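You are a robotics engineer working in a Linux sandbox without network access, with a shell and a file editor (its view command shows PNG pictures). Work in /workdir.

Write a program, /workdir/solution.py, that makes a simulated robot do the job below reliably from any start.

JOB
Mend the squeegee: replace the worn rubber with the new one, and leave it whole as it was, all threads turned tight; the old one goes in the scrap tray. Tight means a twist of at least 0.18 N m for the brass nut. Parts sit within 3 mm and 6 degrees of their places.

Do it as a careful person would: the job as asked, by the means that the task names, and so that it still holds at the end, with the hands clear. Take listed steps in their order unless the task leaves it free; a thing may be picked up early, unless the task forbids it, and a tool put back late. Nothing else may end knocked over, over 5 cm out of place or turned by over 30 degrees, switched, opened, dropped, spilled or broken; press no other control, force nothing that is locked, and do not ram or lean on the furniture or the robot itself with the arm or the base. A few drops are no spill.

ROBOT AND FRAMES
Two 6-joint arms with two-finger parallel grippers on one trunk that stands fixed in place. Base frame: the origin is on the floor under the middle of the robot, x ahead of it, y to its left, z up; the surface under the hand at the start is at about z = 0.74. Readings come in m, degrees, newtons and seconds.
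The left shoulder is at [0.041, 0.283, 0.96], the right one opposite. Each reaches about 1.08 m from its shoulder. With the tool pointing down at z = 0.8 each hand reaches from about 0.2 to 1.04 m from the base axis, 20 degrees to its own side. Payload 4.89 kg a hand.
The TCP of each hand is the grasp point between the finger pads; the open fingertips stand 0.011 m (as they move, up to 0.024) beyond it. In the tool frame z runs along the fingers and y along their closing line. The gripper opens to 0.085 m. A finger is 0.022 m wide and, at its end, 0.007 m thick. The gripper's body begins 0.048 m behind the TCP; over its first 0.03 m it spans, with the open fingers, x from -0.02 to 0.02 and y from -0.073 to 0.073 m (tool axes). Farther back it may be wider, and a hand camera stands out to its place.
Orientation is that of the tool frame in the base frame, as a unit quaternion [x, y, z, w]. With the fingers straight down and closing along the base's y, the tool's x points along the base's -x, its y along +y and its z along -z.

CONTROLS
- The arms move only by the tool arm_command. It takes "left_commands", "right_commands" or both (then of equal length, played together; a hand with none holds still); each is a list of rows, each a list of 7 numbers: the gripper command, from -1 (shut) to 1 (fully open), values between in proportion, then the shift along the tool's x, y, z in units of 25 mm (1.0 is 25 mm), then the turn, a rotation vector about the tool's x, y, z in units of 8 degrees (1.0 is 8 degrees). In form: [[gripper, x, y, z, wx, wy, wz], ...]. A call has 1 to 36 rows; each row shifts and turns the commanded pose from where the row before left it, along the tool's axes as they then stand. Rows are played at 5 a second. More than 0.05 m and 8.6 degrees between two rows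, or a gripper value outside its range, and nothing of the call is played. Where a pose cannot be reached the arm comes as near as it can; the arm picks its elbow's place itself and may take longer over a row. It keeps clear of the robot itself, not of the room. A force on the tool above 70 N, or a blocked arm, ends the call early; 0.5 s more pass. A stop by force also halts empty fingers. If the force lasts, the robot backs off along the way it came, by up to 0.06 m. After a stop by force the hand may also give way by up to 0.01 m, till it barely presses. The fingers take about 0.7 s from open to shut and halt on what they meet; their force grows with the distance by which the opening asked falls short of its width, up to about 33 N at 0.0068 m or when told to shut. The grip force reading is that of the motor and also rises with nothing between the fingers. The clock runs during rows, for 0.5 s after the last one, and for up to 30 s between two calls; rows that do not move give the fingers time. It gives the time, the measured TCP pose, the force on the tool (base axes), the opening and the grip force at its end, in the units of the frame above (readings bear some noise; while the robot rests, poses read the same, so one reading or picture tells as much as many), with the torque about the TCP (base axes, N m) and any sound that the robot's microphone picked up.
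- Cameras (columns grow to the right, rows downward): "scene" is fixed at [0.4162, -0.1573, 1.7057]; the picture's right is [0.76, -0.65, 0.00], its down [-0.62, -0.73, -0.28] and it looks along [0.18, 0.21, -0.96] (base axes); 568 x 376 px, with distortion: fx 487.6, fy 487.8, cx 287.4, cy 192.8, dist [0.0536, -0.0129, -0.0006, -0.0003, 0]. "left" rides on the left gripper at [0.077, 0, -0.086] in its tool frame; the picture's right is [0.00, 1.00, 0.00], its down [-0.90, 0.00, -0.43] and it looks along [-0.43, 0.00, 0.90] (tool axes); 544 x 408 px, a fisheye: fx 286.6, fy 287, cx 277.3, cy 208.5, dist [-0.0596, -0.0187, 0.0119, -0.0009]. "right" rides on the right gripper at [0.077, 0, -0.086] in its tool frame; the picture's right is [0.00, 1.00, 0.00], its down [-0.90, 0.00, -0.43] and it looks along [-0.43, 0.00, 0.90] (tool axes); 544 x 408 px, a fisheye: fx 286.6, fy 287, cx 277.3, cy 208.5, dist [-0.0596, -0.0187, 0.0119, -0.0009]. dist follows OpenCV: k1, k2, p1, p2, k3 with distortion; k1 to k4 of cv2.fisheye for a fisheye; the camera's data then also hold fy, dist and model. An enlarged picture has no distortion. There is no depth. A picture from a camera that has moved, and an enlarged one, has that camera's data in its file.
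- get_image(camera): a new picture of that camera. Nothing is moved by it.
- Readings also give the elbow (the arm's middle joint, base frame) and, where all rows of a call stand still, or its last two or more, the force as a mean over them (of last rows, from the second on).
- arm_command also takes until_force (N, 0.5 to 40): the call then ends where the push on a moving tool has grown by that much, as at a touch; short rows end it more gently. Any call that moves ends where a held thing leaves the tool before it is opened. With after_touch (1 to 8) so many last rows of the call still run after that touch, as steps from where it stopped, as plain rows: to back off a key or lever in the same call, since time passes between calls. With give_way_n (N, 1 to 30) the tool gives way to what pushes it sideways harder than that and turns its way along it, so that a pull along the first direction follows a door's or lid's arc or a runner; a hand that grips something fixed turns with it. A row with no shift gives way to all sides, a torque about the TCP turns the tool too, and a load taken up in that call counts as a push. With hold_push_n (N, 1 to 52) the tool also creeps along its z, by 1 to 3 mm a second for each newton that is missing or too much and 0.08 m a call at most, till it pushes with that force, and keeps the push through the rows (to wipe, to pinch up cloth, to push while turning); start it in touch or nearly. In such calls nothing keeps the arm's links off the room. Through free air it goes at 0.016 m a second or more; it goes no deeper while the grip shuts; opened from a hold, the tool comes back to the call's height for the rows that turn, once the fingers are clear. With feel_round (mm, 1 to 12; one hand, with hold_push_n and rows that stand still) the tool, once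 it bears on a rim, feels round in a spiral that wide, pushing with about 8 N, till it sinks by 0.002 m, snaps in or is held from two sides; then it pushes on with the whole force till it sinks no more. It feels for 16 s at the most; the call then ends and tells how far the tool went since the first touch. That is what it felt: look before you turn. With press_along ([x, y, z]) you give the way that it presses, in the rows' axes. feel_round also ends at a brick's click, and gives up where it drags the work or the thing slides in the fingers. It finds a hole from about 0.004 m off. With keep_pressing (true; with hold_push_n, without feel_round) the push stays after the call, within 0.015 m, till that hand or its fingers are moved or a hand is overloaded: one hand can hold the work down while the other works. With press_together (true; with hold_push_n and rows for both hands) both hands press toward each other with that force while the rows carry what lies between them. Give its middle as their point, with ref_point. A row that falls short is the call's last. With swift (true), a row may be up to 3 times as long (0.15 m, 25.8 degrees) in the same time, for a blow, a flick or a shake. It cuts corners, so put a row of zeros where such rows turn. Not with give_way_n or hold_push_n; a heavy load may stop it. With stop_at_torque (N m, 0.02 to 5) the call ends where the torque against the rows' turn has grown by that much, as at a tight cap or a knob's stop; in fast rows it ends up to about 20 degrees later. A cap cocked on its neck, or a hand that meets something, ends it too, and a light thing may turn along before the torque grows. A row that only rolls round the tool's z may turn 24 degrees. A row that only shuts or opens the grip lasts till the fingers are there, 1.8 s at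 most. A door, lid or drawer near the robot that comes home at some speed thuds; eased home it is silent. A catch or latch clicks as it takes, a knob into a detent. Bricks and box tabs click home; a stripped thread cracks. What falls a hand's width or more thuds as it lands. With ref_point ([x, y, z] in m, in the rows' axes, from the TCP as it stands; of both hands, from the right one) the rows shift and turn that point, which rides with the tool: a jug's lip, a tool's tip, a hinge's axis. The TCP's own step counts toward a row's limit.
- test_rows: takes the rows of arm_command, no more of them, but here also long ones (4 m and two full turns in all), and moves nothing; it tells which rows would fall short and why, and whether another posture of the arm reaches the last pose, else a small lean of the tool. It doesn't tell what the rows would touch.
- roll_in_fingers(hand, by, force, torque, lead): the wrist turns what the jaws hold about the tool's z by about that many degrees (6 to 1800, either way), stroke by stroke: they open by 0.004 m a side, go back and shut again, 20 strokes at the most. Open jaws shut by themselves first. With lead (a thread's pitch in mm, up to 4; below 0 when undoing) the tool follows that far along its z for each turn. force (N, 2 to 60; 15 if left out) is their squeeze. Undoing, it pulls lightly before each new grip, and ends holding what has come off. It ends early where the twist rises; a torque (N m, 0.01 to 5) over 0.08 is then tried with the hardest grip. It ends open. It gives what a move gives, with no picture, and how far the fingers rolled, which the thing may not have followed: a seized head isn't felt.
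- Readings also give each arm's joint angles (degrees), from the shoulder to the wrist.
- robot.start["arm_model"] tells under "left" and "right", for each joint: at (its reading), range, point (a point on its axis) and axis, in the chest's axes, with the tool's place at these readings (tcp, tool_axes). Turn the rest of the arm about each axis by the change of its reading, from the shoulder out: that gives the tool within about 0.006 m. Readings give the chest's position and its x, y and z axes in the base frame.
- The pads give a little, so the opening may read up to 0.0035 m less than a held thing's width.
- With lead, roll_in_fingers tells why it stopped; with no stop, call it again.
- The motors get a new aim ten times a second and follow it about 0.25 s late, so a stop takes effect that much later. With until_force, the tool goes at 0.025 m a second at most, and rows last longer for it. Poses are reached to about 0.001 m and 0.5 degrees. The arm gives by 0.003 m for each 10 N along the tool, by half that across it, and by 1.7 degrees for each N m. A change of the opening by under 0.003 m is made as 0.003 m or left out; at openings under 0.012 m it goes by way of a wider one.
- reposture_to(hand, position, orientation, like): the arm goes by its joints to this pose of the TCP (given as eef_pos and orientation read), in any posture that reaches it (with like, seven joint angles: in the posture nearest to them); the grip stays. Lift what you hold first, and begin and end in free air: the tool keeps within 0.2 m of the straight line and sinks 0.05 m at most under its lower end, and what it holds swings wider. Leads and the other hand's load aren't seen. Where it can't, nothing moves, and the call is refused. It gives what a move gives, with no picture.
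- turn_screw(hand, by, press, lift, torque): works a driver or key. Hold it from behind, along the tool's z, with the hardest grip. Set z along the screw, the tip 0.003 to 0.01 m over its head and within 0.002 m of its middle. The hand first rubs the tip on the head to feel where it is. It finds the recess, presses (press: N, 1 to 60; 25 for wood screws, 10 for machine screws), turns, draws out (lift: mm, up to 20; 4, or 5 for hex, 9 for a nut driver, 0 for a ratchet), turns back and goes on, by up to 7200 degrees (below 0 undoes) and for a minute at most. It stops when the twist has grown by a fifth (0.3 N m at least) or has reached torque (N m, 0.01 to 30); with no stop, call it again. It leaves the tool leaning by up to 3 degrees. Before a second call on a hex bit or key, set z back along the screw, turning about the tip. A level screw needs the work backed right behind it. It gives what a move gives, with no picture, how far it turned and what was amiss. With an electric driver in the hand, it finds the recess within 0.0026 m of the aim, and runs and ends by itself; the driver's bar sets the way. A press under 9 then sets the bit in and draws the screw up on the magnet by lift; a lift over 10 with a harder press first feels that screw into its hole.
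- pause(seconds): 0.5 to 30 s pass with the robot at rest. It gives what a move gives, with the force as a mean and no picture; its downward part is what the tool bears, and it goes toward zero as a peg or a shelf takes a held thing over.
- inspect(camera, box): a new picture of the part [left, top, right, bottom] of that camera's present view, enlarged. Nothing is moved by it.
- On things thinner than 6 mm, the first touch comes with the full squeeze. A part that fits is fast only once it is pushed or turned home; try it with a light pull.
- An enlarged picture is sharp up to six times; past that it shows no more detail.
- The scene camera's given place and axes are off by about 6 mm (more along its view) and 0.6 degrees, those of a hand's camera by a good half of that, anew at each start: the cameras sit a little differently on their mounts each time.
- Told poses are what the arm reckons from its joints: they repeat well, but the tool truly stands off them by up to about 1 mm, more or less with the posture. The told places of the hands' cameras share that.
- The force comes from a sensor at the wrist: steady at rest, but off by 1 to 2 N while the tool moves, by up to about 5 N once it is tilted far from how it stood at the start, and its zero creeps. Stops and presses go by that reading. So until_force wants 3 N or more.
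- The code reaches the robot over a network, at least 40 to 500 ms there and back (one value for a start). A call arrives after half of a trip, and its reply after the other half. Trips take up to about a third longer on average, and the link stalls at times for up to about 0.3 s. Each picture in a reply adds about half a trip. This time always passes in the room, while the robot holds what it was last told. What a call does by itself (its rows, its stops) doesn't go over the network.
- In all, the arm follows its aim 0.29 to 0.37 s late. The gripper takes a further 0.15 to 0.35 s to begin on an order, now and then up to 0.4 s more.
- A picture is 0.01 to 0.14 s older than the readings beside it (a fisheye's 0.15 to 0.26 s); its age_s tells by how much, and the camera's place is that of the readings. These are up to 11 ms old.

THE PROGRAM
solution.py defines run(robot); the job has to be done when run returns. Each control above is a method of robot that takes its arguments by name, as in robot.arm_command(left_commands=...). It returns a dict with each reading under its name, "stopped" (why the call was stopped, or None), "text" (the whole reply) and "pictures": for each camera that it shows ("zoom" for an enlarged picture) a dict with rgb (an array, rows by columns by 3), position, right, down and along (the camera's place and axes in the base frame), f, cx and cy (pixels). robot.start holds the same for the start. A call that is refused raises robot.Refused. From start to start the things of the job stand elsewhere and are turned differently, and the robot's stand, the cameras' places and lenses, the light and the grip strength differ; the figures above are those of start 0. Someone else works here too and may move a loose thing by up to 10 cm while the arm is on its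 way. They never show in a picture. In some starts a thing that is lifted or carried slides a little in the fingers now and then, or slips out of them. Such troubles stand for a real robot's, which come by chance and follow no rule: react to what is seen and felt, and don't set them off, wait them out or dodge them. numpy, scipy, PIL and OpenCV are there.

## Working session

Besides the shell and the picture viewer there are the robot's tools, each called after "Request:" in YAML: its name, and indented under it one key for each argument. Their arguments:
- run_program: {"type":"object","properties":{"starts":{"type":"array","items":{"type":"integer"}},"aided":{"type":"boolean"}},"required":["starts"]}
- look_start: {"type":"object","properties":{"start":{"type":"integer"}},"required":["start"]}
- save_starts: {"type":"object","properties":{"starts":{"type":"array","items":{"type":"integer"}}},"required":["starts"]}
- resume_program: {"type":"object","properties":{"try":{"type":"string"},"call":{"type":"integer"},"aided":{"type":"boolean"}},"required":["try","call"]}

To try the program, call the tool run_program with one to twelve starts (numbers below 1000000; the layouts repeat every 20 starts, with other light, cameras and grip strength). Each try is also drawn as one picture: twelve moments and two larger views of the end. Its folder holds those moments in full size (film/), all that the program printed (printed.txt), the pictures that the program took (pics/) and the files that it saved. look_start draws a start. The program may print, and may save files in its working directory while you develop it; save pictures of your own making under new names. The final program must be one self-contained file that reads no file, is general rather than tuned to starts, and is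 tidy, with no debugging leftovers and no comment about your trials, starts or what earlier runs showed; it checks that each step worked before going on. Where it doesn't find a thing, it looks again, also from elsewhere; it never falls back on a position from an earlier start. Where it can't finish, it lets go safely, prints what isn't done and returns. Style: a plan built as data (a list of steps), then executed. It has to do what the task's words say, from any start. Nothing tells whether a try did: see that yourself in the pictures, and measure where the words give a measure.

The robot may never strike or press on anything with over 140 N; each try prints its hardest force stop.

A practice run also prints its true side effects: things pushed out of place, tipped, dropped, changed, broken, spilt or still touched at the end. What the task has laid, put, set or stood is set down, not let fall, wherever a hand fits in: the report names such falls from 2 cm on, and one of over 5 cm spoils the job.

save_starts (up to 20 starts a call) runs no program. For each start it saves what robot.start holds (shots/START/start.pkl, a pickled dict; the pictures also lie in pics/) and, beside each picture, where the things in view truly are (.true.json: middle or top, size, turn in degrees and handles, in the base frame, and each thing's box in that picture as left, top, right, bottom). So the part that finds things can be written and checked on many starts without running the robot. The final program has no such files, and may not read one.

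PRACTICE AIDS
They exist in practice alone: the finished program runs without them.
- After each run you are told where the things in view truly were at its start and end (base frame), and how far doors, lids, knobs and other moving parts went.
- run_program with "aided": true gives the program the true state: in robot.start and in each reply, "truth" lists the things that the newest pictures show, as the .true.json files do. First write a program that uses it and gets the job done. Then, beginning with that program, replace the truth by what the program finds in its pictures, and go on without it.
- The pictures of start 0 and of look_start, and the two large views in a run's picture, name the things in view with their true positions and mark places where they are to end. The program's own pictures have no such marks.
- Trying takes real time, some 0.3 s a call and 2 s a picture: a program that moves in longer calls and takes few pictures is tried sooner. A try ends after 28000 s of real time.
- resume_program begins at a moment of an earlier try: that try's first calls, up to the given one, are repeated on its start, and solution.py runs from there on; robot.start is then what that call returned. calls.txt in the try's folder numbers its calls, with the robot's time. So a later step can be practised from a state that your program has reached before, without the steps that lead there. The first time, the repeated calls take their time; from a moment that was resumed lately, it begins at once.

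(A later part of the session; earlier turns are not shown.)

```bash
cd /workdir && ls && wc -l src/*.py && cat build.sh && cat src/head.py src/geometry.py src/shapes.py
```

```text
build.sh
dev
pics
runs
shots
solution.py
src
start0
v
  155 src/arm.py
  241 src/bench.py
   79 src/geometry.py
   13 src/head.py
  317 src/job.py
  167 src/shapes.py
  210 src/vision.py
 1182 total
#!/bin/bash
# build.sh [extra files...]: concatenates the sources into solution.py
cd /workdir; cat src/{head,geometry,shapes,vision,arm,bench,job}.py "$@" > solution.py; python -c "import solution" && wc -l solution.py
"""Mend the squeegee: swap the worn rubber for the new one and tighten the three wing nuts.

The hand cameras find each part by its colours and then fit its edges. The job is a list of
steps (PLAN); each step looks before it acts, checks its result and is tried again if it failed.
Lengths are in metres and angles in degrees. A pose is a 4 x 4 matrix in the base frame.
"""
from collections import namedtuple

import cv2
import numpy as np
from scipy.spatial import ConvexHull
from scipy.spatial.transform import Rotation


# ---------------------------------------------------------------- geometry

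UP = np.array([0.0, 0.0, 1.0])


def frame(shift=(0, 0, 0), turn=(0, 0, 0)):
    """Pose, or stack of poses, from a shift and a rotation vector."""
    shift, turn = np.broadcast_arrays(np.asarray(shift, float), np.asarray(turn, float))
    pose = np.tile(np.eye(4), shift.shape[:-1] + (1, 1))
    pose[..., :3, :3] = Rotation.from_rotvec(np.radians(turn).reshape(-1, 3)).as_matrix().reshape(*turn.shape, 3)
    pose[..., :3, 3] = shift
    return pose


HALF_TURN = frame(turn=180 * UP)


def level(place, yaw=0.0):
    return frame(place, yaw * UP)


def raised(pose, height):
    return frame(height * UP) @ pose


def nudged(pose, offset):
    """The pose shifted and turned in its own axes by six numbers."""
    return pose @ frame(offset[..., :3], offset[..., 3:])


def placed(pose, points):
    return np.asarray(points, float) @ pose[..., :3, :3].swapaxes(-1, -2) + (
        pose[..., None, :3, 3] if pose.ndim > 2 else pose[:3, 3])


def heading(pose):
    return np.degrees(np.arctan2(pose[1, 0], pose[0, 0]))


def tilt(pose):
    return np.degrees(np.arccos(np.clip(pose[2, 2], -1, 1)))


def leaning(pose):
    """The shortest rotation vector that takes the vertical to the pose's z."""
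    return unit(np.cross(UP, pose[:3, 2])) * tilt(pose)


def upright(pose):
    return level(pose[:3, 3], heading(pose))


def facing(pose, other):
    """The pose or its half turn, whichever heads more like the other."""
    return pose if pose[:3, 0] @ other[:3, 0] > 0 else pose @ HALF_TURN


def wrap(angle, period=360.0):
    return (angle + period / 2) % period - period / 2


def unit(vectors):
    return vectors / np.maximum(np.linalg.norm(vectors, axis=-1, keepdims=True), 1e-12)


def grid(xs, ys, zs):
    return np.stack(np.meshgrid(xs, ys, zs), axis=-1).reshape(-1, 3).astype(float)


def ring(radius, z, x=0.0, y=0.0, count=24):
    angles = np.arange(count) * 2 * np.pi / count
    return np.column_stack([x + radius * np.cos(angles), y + radius * np.sin(angles), np.full(count, z)])


def outline(half_x, half_y, z, y=0.0):
    return np.vstack([grid(np.linspace(-half_x, half_x, 12), [y - half_y, y + half_y], z),
                      grid([-half_x, half_x], y + np.linspace(-half_y, half_y, 6)[1:-1], z)])


# ---------------------------------------------------------------- the parts

class Shape:
    """A part as a camera sees it: the edges of convex pieces, rims of holes, and coloured spots.

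    A spot group is (colour, weight, points); a weight below zero says "not this colour".
    """

    def __init__(self, pieces, spots, rims=(), screens=(), spacing=0.003):
        self.spots = spots
        self.hulls = [ConvexHull(piece) for piece in [*pieces, *screens]]
        edges = [edge for hull in self.hulls[:len(pieces)] for edge in self._creases(hull, spacing)]
        for rim in rims:
            tangents = unit(np.roll(rim, 1, axis=0) - np.roll(rim, -1, axis=0))
            edges += [(point, tangent, UP, np.zeros(3)) for point, tangent in zip(rim, tangents)]
        self.points, self.tangents, self.face_a, self.face_b = np.array(edges).swapaxes(0, 1)
        self.sharp = np.sum(self.face_a * self.face_b, axis=1) < 0.6

    @staticmethod
    def _creases(hull, spacing):
        for face, others in enumerate(hull.neighbors):
            for corner, other in enumerate(others):
                normals = hull.equations[[face, other], :3]
                if face < other and normals[0] @ normals[1] < 0.9999:
                    start, end = hull.points[np.delete(hull.simplices[face], corner)]
                    count = max(1, round(np.linalg.norm(end - start) / spacing))
                    for share in (np.arange(count) + 0.5) / count:
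                        yield start + share * (end - start), unit(end - start), *normals

    def visible(self, eye):
        """Which edge points show from a place given in the part's own axes."""
        rays = eye - self.points
        front_a, front_b = (np.sum(rays * face, axis=1) > 0 for face in (self.face_a, self.face_b))
        shown = np.where(self.sharp, front_a | front_b, front_a ^ front_b)
        for hull in self.hulls:
            heights = self.points @ hull.equations[:, :3].T + hull.equations[:, 3] + 1e-4
            slopes = rays @ hull.equations[:, :3].T
            crossings = -heights / np.where(slopes == 0, 1e-12, slopes)
            enter = np.where(slopes < 0, crossings, 0).max(axis=1)
            leave = np.where(slopes >= 0, crossings, 1).min(axis=1)
            shown &= np.maximum(enter, 0) >= leave
        return shown


# Colours are stretches in the plane of log(R/G) and log(G/B), counted from the board's colour:
# from, to and width.
GREY = (-0.11, -0.20)
COLOURS = {
    'brass': [((0.11, 0.50), (0.14, 0.80), 0.07), ((0.14, 0.80), (0.30, 1.40), 0.12)],
    'worn': [((0.22, 0.46), (1.30, -0.30), 0.09), ((0.16, 0.25), (0.22, 0.46), 0.07),
             ((0.80, -0.26), (1.30, -0.30), 0.05)],
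    'green': [((-0.90, 0.40), (-0.55, 0.20), 0.16)],
    'steel': [((-0.14, -0.24), (-0.08, -0.17), 0.07)],
    'handle': [((0.15, 0.0), (0.35, 0.08), 0.07)],
    'red': [((0.55, -0.12), (0.90, -0.10), 0.13)],
}
BOARD_COLOUR = np.array([0.15, 0.25])

# Heights count from the top of the clamp bar in its seat.
BOARD = -0.027
CRADLE_TOP = -0.015
LEDGE = -0.019
RIDGE_TOP = -0.003
STUD_TOP = 0.0097
BAR_HEIGHT = 0.74 + 0.012 - BOARD  # table, board and squeegee; measured by touch before it is relied on

STUD_X = (-0.075, 0.0, 0.075)
HALF_LENGTH = 0.11
HUB_WIDTH = 0.014
PITCH = 0.001
TRAY_DEPTH = 0.024
TRAY_INSIDE = (0.128, 0.052)
ON_BOARD = np.array([0.008, 0.005, 0, 0, 0, 6])  # the steps of a search for a thing that lies flat at a known height


class Part:
    """A loose thing of the job.

    `rest` is the height of its origin when it lies on the board, `rise` how much higher it may lie,
    and `spread` the steps in which a search shifts and turns it. A fit is worth a closer look if the
    share of its edges that show in the pictures is over `doubtful`, and is trusted over `certain`.
    """

    def __init__(self, name, shape, rest, rise, spread, doubtful=0.4, certain=0.65):
        self.name, self.shape, self.rest, self.rise, self.spread = name, shape, rest, rise, np.array(spread)
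        self.doubtful, self.certain = doubtful, certain


class Strip(Part):
    """A flat part with three holes. Its origin is its middle, x runs along it, the holes lie toward -y."""

    def __init__(self, name, colour, width, thickness, hole_offset):
        self.colour, self.width, self.thickness, self.hole_offset = colour, width, thickness, hole_offset
        super().__init__(name, self.squeezed(width), BOARD + thickness / 2, 0.04, (0.008, 0.005, 0.006, 6, 4, 6))

    def squeezed(self, width):
        """Its shape between jaws that stand this wide."""
        top, half = self.thickness / 2, width / 2
        inside = grid(np.linspace(-0.107, 0.107, 12), np.linspace(0.003 - half, half - 0.003, 4), top)
        around = outline(HALF_LENGTH + 0.006, half + 0.006, 0)
        return Shape([grid([-HALF_LENGTH, HALF_LENGTH], [-half, half], [-top, top])],
                     [(self.colour, 0.6, inside), (self.colour, -0.4, around)],
                     rims=[ring(0.004, top, x, -self.hole_offset * width / self.width) for x in STUD_X],
                     spacing=0.005)


NEW = Strip('new rubber', 'green', 0.052, 0.009, 0.010)
WORN = Strip('worn rubber', 'worn', 0.052, 0.009, 0.010)
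BAR = Strip('clamp bar', 'steel', 0.030, 0.010, 0.0)
SEATS = {NEW: frame([0, NEW.hole_offset, LEDGE + NEW.thickness / 2]), BAR: frame([0, 0, -BAR.thickness / 2])}


def hub(x=0.0):
    return np.vstack([ring(HUB_WIDTH / 2, 0, x), ring(HUB_WIDTH / 2, 0.010, x)])


def wing(side):
    profile = [(0.0055, 0.002), (0.0133, 0.006), (0.0165, 0.011), (0.0162, 0.020), (0.0106, 0.020), (0.0055, 0.010)]
    return np.array([(side * r, y, z) for r, z in profile for y in (-0.0018, 0.0018)])


# A nut's origin is the middle of its foot, with the wings along x.
NUT = Part('brass nut',
           Shape([hub(), wing(-1), wing(1)],
                 [('brass', 0.35, ring(0.0053, 0.010, count=10)),
                  ('brass', 0.35, grid([-0.015, -0.012, -0.009, 0.009, 0.012, 0.015], 0, [0.010, 0.014])),
                  ('brass', -0.3, np.vstack([grid([-0.015, 0.015], [-0.007, 0.007], [0.008, 0.014]),
                                             grid([-0.004, 0.004], [-0.012, 0.012], 0.006)]))],
                 rims=[ring(0.00325, 0.010)], spacing=0.0015),
           BOARD, 0.03, (0.003, 0.003, 0.003, 0, 0, 15), certain=0.5)

# The tray's origin is the middle of its rim, with x along it.
TRAY = Part('scrap tray',
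            Shape([grid([-0.131, 0.131], [-0.055, 0.055], [-0.0001, 0])],
                  [('red', 0.6, outline(0.127, 0.051, 0)), ('red', -0.4, outline(0.141, 0.065, -0.004))],
                  spacing=0.006),
            BOARD + 0.028, 0.0, ON_BOARD, doubtful=0.15, certain=0.25)

# The squeegee's origin is on the middle stud; x runs along the studs and y points to the rubber's free edge.
ALONG = np.linspace(-0.105, 0.105, 10)
SQUEEGEE = Shape([grid([-HALF_LENGTH, HALF_LENGTH], [-0.015, 0.015], [-BAR.thickness, 0]), *map(hub, STUD_X)],
                 [('steel', 0.3, grid(ALONG, [-0.011, 0.011], 0)),
                  ('steel', -0.2, outline(HALF_LENGTH + 0.006, 0.022, RIDGE_TOP)),
                  ('handle', 0.25, grid(ALONG, [-0.028, -0.058], RIDGE_TOP)),
                  ('brass', 0.25, np.vstack([ring(0.005, 0.010, x, count=6) for x in STUD_X]))],
                 rims=[ring(0.00325, 0.010, x) for x in STUD_X],
                 screens=[grid([-HALF_LENGTH, HALF_LENGTH], [-0.066, -0.017], [BOARD, RIDGE_TOP]),
                          grid([-HALF_LENGTH, HALF_LENGTH], [-0.016, 0.036], [LEDGE, -0.009])], spacing=0.005)
STUDS = Shape([np.vstack([ring(0.003, -0.007, x), ring(0.003, STUD_TOP - 0.0011, x), ring(0.002, STUD_TOP, x)])
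               for x in STUD_X],
              [('steel', 0.6, grid(STUD_X, 0, [0.002, 0.005, 0.008])),
               ('steel', -0.4, np.vstack([ring(0.008, 0.004, x, count=6) for x in STUD_X]))],
              screens=[grid([-HALF_LENGTH, HALF_LENGTH], [-0.016, 0.018], [BOARD, -0.005])], spacing=0.0015)


# The handle's ridge and the cradle round it show at every stage of the job.
RIDGE_Y = (-0.066, -0.017)
CRADLE = Shape([np.vstack([grid([-HALF_LENGTH, HALF_LENGTH], RIDGE_Y, [LEDGE, RIDGE_TOP - 0.003]),
                           grid([-0.1085, 0.1085], np.add(RIDGE_Y, [0.0015, -0.0015]), RIDGE_TOP - 0.0008),
                           grid([-0.107, 0.107], np.add(RIDGE_Y, [0.003, -0.003]), RIDGE_TOP)]),
                grid([-0.107, 0.107], [-0.078, -0.070], [BOARD, CRADLE_TOP]),
                *(grid([side * 0.113, side * 0.121], [-0.078, 0.029], [BOARD, CRADLE_TOP]) for side in (-1, 1))],
               [('handle', 0.6, grid(ALONG, np.linspace(-0.062, -0.021, 4), RIDGE_TOP)),
                ('handle', -0.4, np.vstack([grid(ALONG, -0.076, CRADLE_TOP),
                                            grid([-0.12, 0.12], np.linspace(-0.07, 0.02, 5), CRADLE_TOP)]))],
               screens=[grid([-HALF_LENGTH, HALF_LENGTH], [-0.016, 0.016], [BOARD, 0])], spacing=0.005)
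```

```bash
cd /workdir && cat src/arm.py src/bench.py
```

```text
# ---------------------------------------------------------------- moving

FLIP = np.diag([-1.0, 1.0, -1.0, 1.0])
ROW_UNITS = np.array([0.025, 0.025, 0.025, 8, 8, 8])
OPEN = 0.085
SHUT = 0.0


class Failed(Exception):
    """A step did not work out; the text says what was seen or felt."""


def require(condition, complaint):
    if not condition:
        raise Failed(complaint)


class Arm:
    """One arm with its gripper and camera.

    `pose` is measured and `aim` is commanded. Both are the tool's, flipped upright: a level pose
    means fingers straight down and closing along y, with the camera on the -x side.
    """

    def __init__(self, robot, side):
        self.robot, self.side = robot, side
        self.shoulder = np.array([0.06, 0.42 if side == 'left' else -0.42])
        self.mount, self.board_colour = np.zeros(6), None
        self.aim, self.zero = np.eye(4), np.zeros((2, 3))
        self.read(robot.start)
        self.jaws = self.width

    def read(self, reply, rows=()):
        """Take over the readings after these rows; gives why they were stopped, if they were."""
        turn = Rotation.from_quat(reply[self.side + '_orientation']).as_rotvec(degrees=True)
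        self.pose = frame(reply[self.side + '_eef_pos'], turn) @ FLIP
        self.place = self.pose[:3, 3]
        self.width = reply[self.side + '_width']
        self.wrench = np.array([reply[self.side + '_ft_force'], reply[self.side + '_ft_torque']])
        for row in rows:
            self.aim = nudged(self.aim @ FLIP, row[1:] * ROW_UNITS) @ FLIP
        if reply['stopped'] or np.linalg.norm(self.aim[:3, 3] - self.place) > 0.008:
            self.aim = self.pose
        return reply['stopped']

    def tare(self):
        self.zero = self.wrench @ self.pose[:3, :3]

    @property
    def force(self):
        return self.wrench[0] - self.pose[:3, :3] @ self.zero[0]

    @property
    def twist(self):
        return self.wrench[1] @ self.pose[:3, 2] - self.zero[1, 2]

    def distance(self, pose):
        return np.linalg.norm(pose[:2, 3] - self.shoulder)

    def neutral(self, pose):
        """The heading at which the wrist stands in the middle of its range, at the place of this pose."""
        x, y = pose[:2, 3] - self.shoulder
        return np.degrees(np.arctan2(y, x) + np.sign(self.shoulder[1]) * 0.134 / np.hypot(x, y))

    def wrist(self, pose):
        """How far the wrist is turned from its middle in this pose."""
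        return wrap(heading(frame(turn=-leaning(pose)) @ pose) - self.neutral(pose))

    def easiest(self, pose):
        """The pose or its half turn, whichever the wrist takes more easily."""
        return min(pose, pose @ HALF_TURN, key=lambda option: abs(self.wrist(option)))

    def row(self, shift=(0, 0, 0), turn=(0, 0, 0)):
        return [min(2 * self.jaws / OPEN - 1, 1.0), *(np.append(shift, turn) / ROW_UNITS).tolist()]

    def rows(self, start, goal, stride=0.03, count=1):
        """Rows for a straight move that never winds the wrist past its stop."""
        ends = np.array([[*pose[:3, 3], *leaning(pose), self.neutral(pose) + self.wrist(pose)]
                         for pose in (start, goal)])
        change = ends[1] - ends[0]
        count = int(np.ceil(max(count, np.linalg.norm(change[:3]) / stride, np.linalg.norm(change[3:]) / 8)))
        way = np.linspace(*ends, count + 1)
        poses = frame(way[:, :3], way[:, 3:6]) @ frame(turn=way[:, 6:] * UP) @ FLIP
        return [self.row(step[:3, 3], Rotation.from_matrix(step[:3, :3]).as_rotvec(degrees=True))
                for step in np.linalg.inv(poses[:-1]) @ poses[1:]]

    def roll_rows(self, angle, rise=0.0):
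        """Rows that turn the hand about its own axis, anticlockwise as seen from above."""
        count = max(1, int(np.ceil(abs(angle) / 23)))
        return [self.row(-rise / count * UP, -angle / count * UP)] * count

    def play(self, rows, **stops):
        """Play rows; true if one of the given stops ended them. Any other stop is a failure."""
        for first in range(0, len(rows), 36):
            batch = rows[first:first + 36]
            stopped = self.read(self.robot.arm_command(**{self.side + '_commands': batch}, **stops), batch)
            if stopped:
                require(stops and 'left the tool' not in stopped, f'the {self.side} hand was stopped: {stopped}')
                return True
        return False

    def move(self, *goals, stride=0.03):
        legs = zip([self.aim, *goals], goals)
        self.play([row for leg in legs for row in self.rows(*leg, stride)] + [self.row()] * 2)

    def push(self, goal, force, stride):
        """Go toward a pose; true if a touch ended the move."""
        return self.play(self.rows(self.aim, goal, stride), until_force=force)

    def settle(self, goal):
        """Get closer to a pose than one move does. The arm ignores tiny steps, so each try makes a hop."""
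        aim = goal
        self.move(aim)
        for _ in range(4):
            error = self.place - goal[:3, 3]
            if np.hypot(*error[:2]) < 0.0004:
                break
            aim = frame(-0.5 * error) @ aim
            self.move(raised(aim, 0.003), aim)
        require(np.linalg.norm(self.place - goal[:3, 3]) < 0.002, f'the {self.side} hand does not reach its aim')

    def travel(self, goal, height):
        """Go to a pose, crossing over at no less than a height."""
        over = [raised(pose, height - pose[2, 3]) for pose in (self.aim, goal) if pose[2, 3] < height - 0.002]
        self.move(*over, goal, stride=0.035)

    def set_jaws(self, width):
        self.jaws = width
        self.play([self.row()])

    def look(self, *details):
        """The camera's view, followed by enlarged views round the given points."""
        picture = self.robot.get_image(camera=self.side)['pictures'][self.side]
        wide = View(picture, self.mount, self.pose @ FLIP, self.width, self.board_colour)
        views, size = [wide], wide.image.shape[1::-1]
        for point in details:
            half = np.clip(picture['f'] * 0.035 / np.linalg.norm(point - picture['position']), 45, 100)
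            middle = np.clip(wide.project(point), half, np.subtract(size, half))
            box = [int(value) for value in (*(middle - half), *(middle + half))]
            zoom = self.robot.inspect(camera=self.side, box=box)['pictures']['zoom']
            views.append(View(zoom, self.mount, self.pose @ FLIP, self.width, wide.board))
        return views


def move_both(arms, shifts, stride, **stops):
    """Shift both hands in step; true if one of the given stops ended it."""
    count = max(1, np.linalg.norm(shifts, axis=1).max() / stride)
    rows = [arm.rows(arm.aim, frame(shift) @ arm.aim, 1.0, count) + [arm.row()] * 3 for arm, shift in zip(arms, shifts)]
    reply = arms[0].robot.arm_command(**{arm.side + '_commands': own for arm, own in zip(arms, rows)}, **stops)
    for arm, own in zip(arms, rows):
        arm.read(reply, own)
    require(stops or not reply['stopped'], f"the hands were stopped: {reply['stopped']}")
    return bool(reply['stopped'])


# ---------------------------------------------------------------- finding, taking and setting down

CROSSING = 0.075  # an empty hand crosses the work with its TCP this high
CLEARANCE = STUD_TOP + 0.007  # a carried part's lowest point stays this high
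LOOKOUTS = [(-0.05, 0.0), (-0.05, 0.14), (-0.05, -0.14), (-0.17, 0.0)]
NUT_GRIP = 0.0025 + fingertip(HUB_WIDTH)  # height of the TCP over the foot of a nut that it holds
NUT_OPENING = 0.044
BITE = 0.006  # how far the fingertips reach down the sides of a strip

Load = namedtuple('Load', 'key grasp origin width')


class Bench:
    """Both arms, what is known of the things before them, and the skills that all steps share."""

    def __init__(self, robot):
        self.rng = np.random.default_rng(0)
        self.arms = [Arm(robot, 'left'), Arm(robot, 'right')]
        self.frames = {}  # the squeegee's pose as each arm measures it
        self.places = {}  # where each part was last, in the squeegee's axes; the nuts go by their numbers
        self.load = None

    @property
    def squeegee(self):
        return self.frames[self.arm]

    def at(self, x, y, z, yaw=0.0):
        return self.squeegee @ level([x, y, z], yaw)

    def height(self, pose):
        return pose[2, 3] - self.squeegee[2, 3]

    def note(self, key, pose):
        self.places[key] = np.linalg.inv(self.squeegee) @ pose

    def where(self, key):
        return self.squeegee @ self.places[key]

    def update_squeegee(self, pose):
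        """Take over a new measure of its place and heading, for both arms."""
        change = raised(upright(pose), -self.height(pose)) @ np.linalg.inv(self.squeegee)
        self.frames = {arm: change @ old for arm, old in self.frames.items()}

    def go(self, pose, arm=None):
        (arm or self.arm).travel(pose, (self.squeegee[2, 3] if self.frames else BAR_HEIGHT) + CROSSING)

    def park(self, arm):
        aside = level([0.5, arm.shoulder[1] + (self.squeegee[1, 3] / 2 if self.frames else 0), 1.0])
        if np.linalg.norm(arm.place - aside[:3, 3]) > 0.03:
            self.go(aside, arm)

    def switch(self, arm):
        """Work with this arm; the other one gets out of its way."""
        self.park(self.arms[arm is self.arms[0]])
        self.arm = arm
        return arm

    def use(self, *poses):
        """Work with the arm that reaches these poses more easily."""
        return self.switch(min(self.arms, key=lambda arm: max(map(arm.distance, poses)) - 0.02 * (arm is self.arm)))

    def look_from(self, pose, *details):
        self.go(pose)
        return self.arm.look(*details)

    def fit_near(self, shape, views, pose, spread):
        """The best fit within a few times the spread of a pose."""
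        seeds = nudged(pose, self.rng.normal(size=(2000, 6)) * spread * 1.5)
        return search(shape, views, seeds, np.array(spread), self.rng)

    def fit_within(self, part, views, pose, radius, avoid):
        """The best fit of any heading within a radius of a pose, away from the poses to avoid."""
        centre = np.append(pose[:2, 3], self.squeegee[2, 3] + part.rest)
        seeds = scatter(part.shape, views[-1], centre, radius, self.rng, part.rise, part.spread[3] * 1.5)
        for other in avoid:
            seeds = seeds[np.linalg.norm(seeds[:, :2, 3] - other[:2, 3], axis=1) > 0.022]
        if not len(seeds):
            return Fit(pose, -1, 0)
        fit = search(part.shape, views, seeds, part.spread, self.rng)
        flat = refine(part.shape, views, upright(fit.pose), part.spread * [1, 1, 1, 0, 0, 1])
        return flat if flat.edges > fit.edges - 0.06 else fit

    def spot(self, part, guess, avoid=()):
        """A view that shows a part, and its rough pose. The search widens from where it is thought to be."""
        self.arm.jaws = OPEN
        for x, y in LOOKOUTS:
            lookout = level([guess[0, 3] + x, guess[1, 3] + y, self.squeegee[2, 3] + 0.15], heading(guess))
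            views = self.look_from(self.arm.easiest(lookout))
            for radius in (0.03, 0.13, 0.33):
                fit = self.fit_within(part, views, guess, radius, avoid)
                if fit.colour > 0.35 and fit.edges > part.doubtful:
                    return views, fit.pose
        raise Failed(f'the {part.name} is not to be seen')

    def locate(self, part, key=None, avoid=()):
        """The pose of a part on which two views agree."""
        key = part if key is None else key
        views, pose = self.spot(part, self.where(key), avoid)
        for turn in (25, -25, 70):
            above = raised(upright(pose), max(0.085, CROSSING - self.height(pose)))
            views = views[-1:] + self.look_from(self.arm.easiest(above) @ frame(turn=turn * UP))
            fit = self.fit_within(part, views, pose, 0.04, avoid)
            if fit.colour > 0.35:
                pose = fit.pose
                self.note(key, pose)
                if fit.edges > part.certain:
                    return pose
        raise Failed(f'the views of the {part.name} do not agree')

    def refind_squeegee(self):
        """The board is loose, so after a mishap see whether the cradle still stands where it did."""
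        arm, pose, views = self.use(self.squeegee), self.squeegee, []
        arm.jaws = OPEN
        for height, yaw, reach in ((0.14, 90, 0.12), (0.09, 0, 0.01)):
            views += self.look_from(arm.easiest(pose @ level([0, -0.02, height], yaw)))
            seeds = nudged(pose, self.rng.uniform(-1, 1, (20000, 6)) * [reach, reach, 0, 0, 0, 200 * reach])
            fit = search(CRADLE, views, seeds, ON_BOARD, self.rng)
            require(fit.colour > 0.4 and fit.pose[:3, 0] @ pose[:3, 0] > 0, 'the cradle is not clearly seen')
            pose = fit.pose
        ends = grid([-HALF_LENGTH, HALF_LENGTH], 0, 0)
        if np.abs(placed(np.linalg.inv(self.squeegee) @ pose, ends) - ends).max() > 0.003:
            self.update_squeegee(pose)

    def feel(self, spot, margin, force=3):
        """How far over a spot the shut fingers meet something, pressing with a force."""
        arm = self.arm
        arm.jaws = SHUT
        self.go(arm.easiest(raised(spot, fingertip(SHUT) + margin)))
        require(arm.push(raised(arm.aim, -margin - 0.012), force, 0.001), 'the fingers met nothing')
        return arm.place[2] - fingertip(SHUT) - spot[2, 3]

    def reach(self, grip, opening, slack):
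        """Lower the open fingers to a grip; true if nothing kept them more than the slack from it."""
        arm = self.arm
        arm.jaws = opening
        self.go(grip @ frame(0.028 * UP))
        arm.tare()
        return not arm.push(grip, 4, 0.003) or placed(np.linalg.inv(grip), arm.place)[2] < slack

    def take(self, key, pose, width, lowest, clearance=CLEARANCE):
        """Shut the fingers on a part at this pose and lift its lowest point clear of the work."""
        arm = self.arm
        arm.set_jaws(SHUT)
        require(abs(arm.width - width + 0.001) < 0.003, f'the fingers shut to {arm.width * 1000:.0f} mm')
        self.load = Load(key, np.linalg.inv(arm.pose) @ pose, pose, arm.width)
        rise = max(0.012, self.squeegee[2, 3] + clearance - lowest)
        require(not arm.push(raised(arm.aim, rise), 12, 0.005), 'the part is caught')

    def holding(self):
        return self.load is not None and self.arm.width > self.load.width - 0.003

    def load_pose(self):
        return self.arm.pose @ self.load.grasp

    def hand_for(self, pose):
        return pose @ np.linalg.inv(self.load.grasp)

    def carry(self, pose, turned_by=1.0):
        """Bring the load to a pose; it has its last heading after the given share of the way."""
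        aim = self.hand_for(pose)
        self.arm.move(frame((1 - turned_by) * (self.arm.place - aim[:3, 3])) @ aim, aim, stride=0.02)
        require(self.holding(), 'the part slipped out of the fingers')

    def regard_load(self, shape, spread, *details):
        """Measure anew how the load sits in the fingers."""
        pose = self.load_pose()
        views = self.arm.look(*(placed(pose, point) for point in details))
        fit = refine(shape, views, pose, spread)
        if fit.edges < 0.75:
            fit = max(fit, self.fit_near(shape, views, pose, spread), key=lambda option: option.edges)
        require(fit.edges > 0.6, 'the part in the fingers is not clearly seen')
        self.load = self.load._replace(grasp=np.linalg.inv(self.arm.pose) @ facing(fit.pose, pose))

    def lower_load(self, pose):
        """Lower the load till it bears on something; gives how far over the height of a pose that is."""
        arm = self.arm
        if not arm.push(raised(arm.aim, pose[2, 3] + 0.005 - self.load_pose()[2, 3]), 4, 0.003):
            arm.push(raised(arm.aim, -0.012), 3, 0.001)
        require(self.holding(), 'the part slipped out of the fingers')
        return self.load_pose()[2, 3] - pose[2, 3]

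    def release(self):
        """Open the fingers a little and draw them clear."""
        arm = self.arm
        if self.load:
            self.note(self.load.key, self.load_pose())
            self.load = None
        if arm.jaws == SHUT:
            arm.set_jaws(min(arm.width + 0.012, OPEN))
        arm.move(arm.aim @ frame(0.035 * UP))

    def let_go(self):
        """After a failure: put back what is still held and lift the hand clear."""
        try:
            if self.holding():
                arm, origin = self.arm, self.load.origin
                arm.move(raised(arm.aim, max(0.0, CLEARANCE + 0.005 - self.height(self.load_pose()))), stride=0.005)
                self.carry(raised(origin, max(0.012, CLEARANCE + 0.005 - self.height(origin))))
                self.lower_load(origin)
        finally:
            self.release()

    def pick_strip(self, strip, pose, goal):
        """Take a strip across its middle, or beside that where the fingers find no room."""
        arm = self.arm
        turn = min(np.eye(4), HALF_TURN, key=lambda turn: max(abs(arm.wrist(end @ turn)) for end in (pose, goal)))
        depth = strip.thickness / 2 - BITE + fingertip(strip.width)
        for along in (0, 0.025, -0.025):
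            if self.reach(pose @ frame([along, 0, depth]) @ turn, strip.width + 0.013, slack=0.001):
                return self.take(strip, pose, strip.width, placed(pose, strip.shape.hulls[0].points)[:, 2].min())
            arm.move(arm.aim @ frame(0.02 * UP))
        raise Failed(f'the fingers find no room beside the {strip.name}')

    def see_nut(self, pose, rise):
        """Two enlarged views of a place, and the nut that stands there at up to a rise, if there is one."""
        self.arm.jaws = NUT_OPENING
        above = self.arm.easiest(raised(pose, CROSSING - self.height(pose)))
        views = [self.look_from(above @ frame([x, 0, 0]), placed(pose, 0.01 * UP))[1] for x in (0.06, -0.01)]
        seeds = pose @ frame(self.rng.uniform([-0.006, -0.006, -0.001], [0.006, 0.006, rise], (4000, 3)),
                             self.rng.uniform(-90, 90, (4000, 1)) * UP)
        fit = search(NUT.shape, views, seeds, np.array([0.0015, 0.0015, 0.0015, 0, 0, 8]), self.rng)
        return views, fit.pose if fit.colour > 0.45 and fit.edges > 0.75 else None

    def find_nut(self, number):
        """The pose of a loose nut: the one left under this number, or else one that no other number claims."""
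        nut = self.see_nut(upright(self.where(number)), 0.002)[1]
        if nut is None:
            others = [self.where(other) for other in range(len(STUD_X)) if other != number]
            nut = self.see_nut(self.locate(NUT, number, others), 0.002)[1]
        require(nut is not None, 'the nut does not stand upright')
        self.note(number, nut)
        return nut

    def pick_nut(self, number):
        nut = self.find_nut(number)
        require(self.reach(self.arm.easiest(raised(nut, NUT_GRIP)), 0.03, slack=0.002), 'the nut is boxed in')
        passes_others = abs(self.places[number][0, 3] - STUD_X[number]) > 0.03
        self.take(number, nut, HUB_WIDTH, nut[2, 3], CLEARANCE + 0.008 * passes_others)
```

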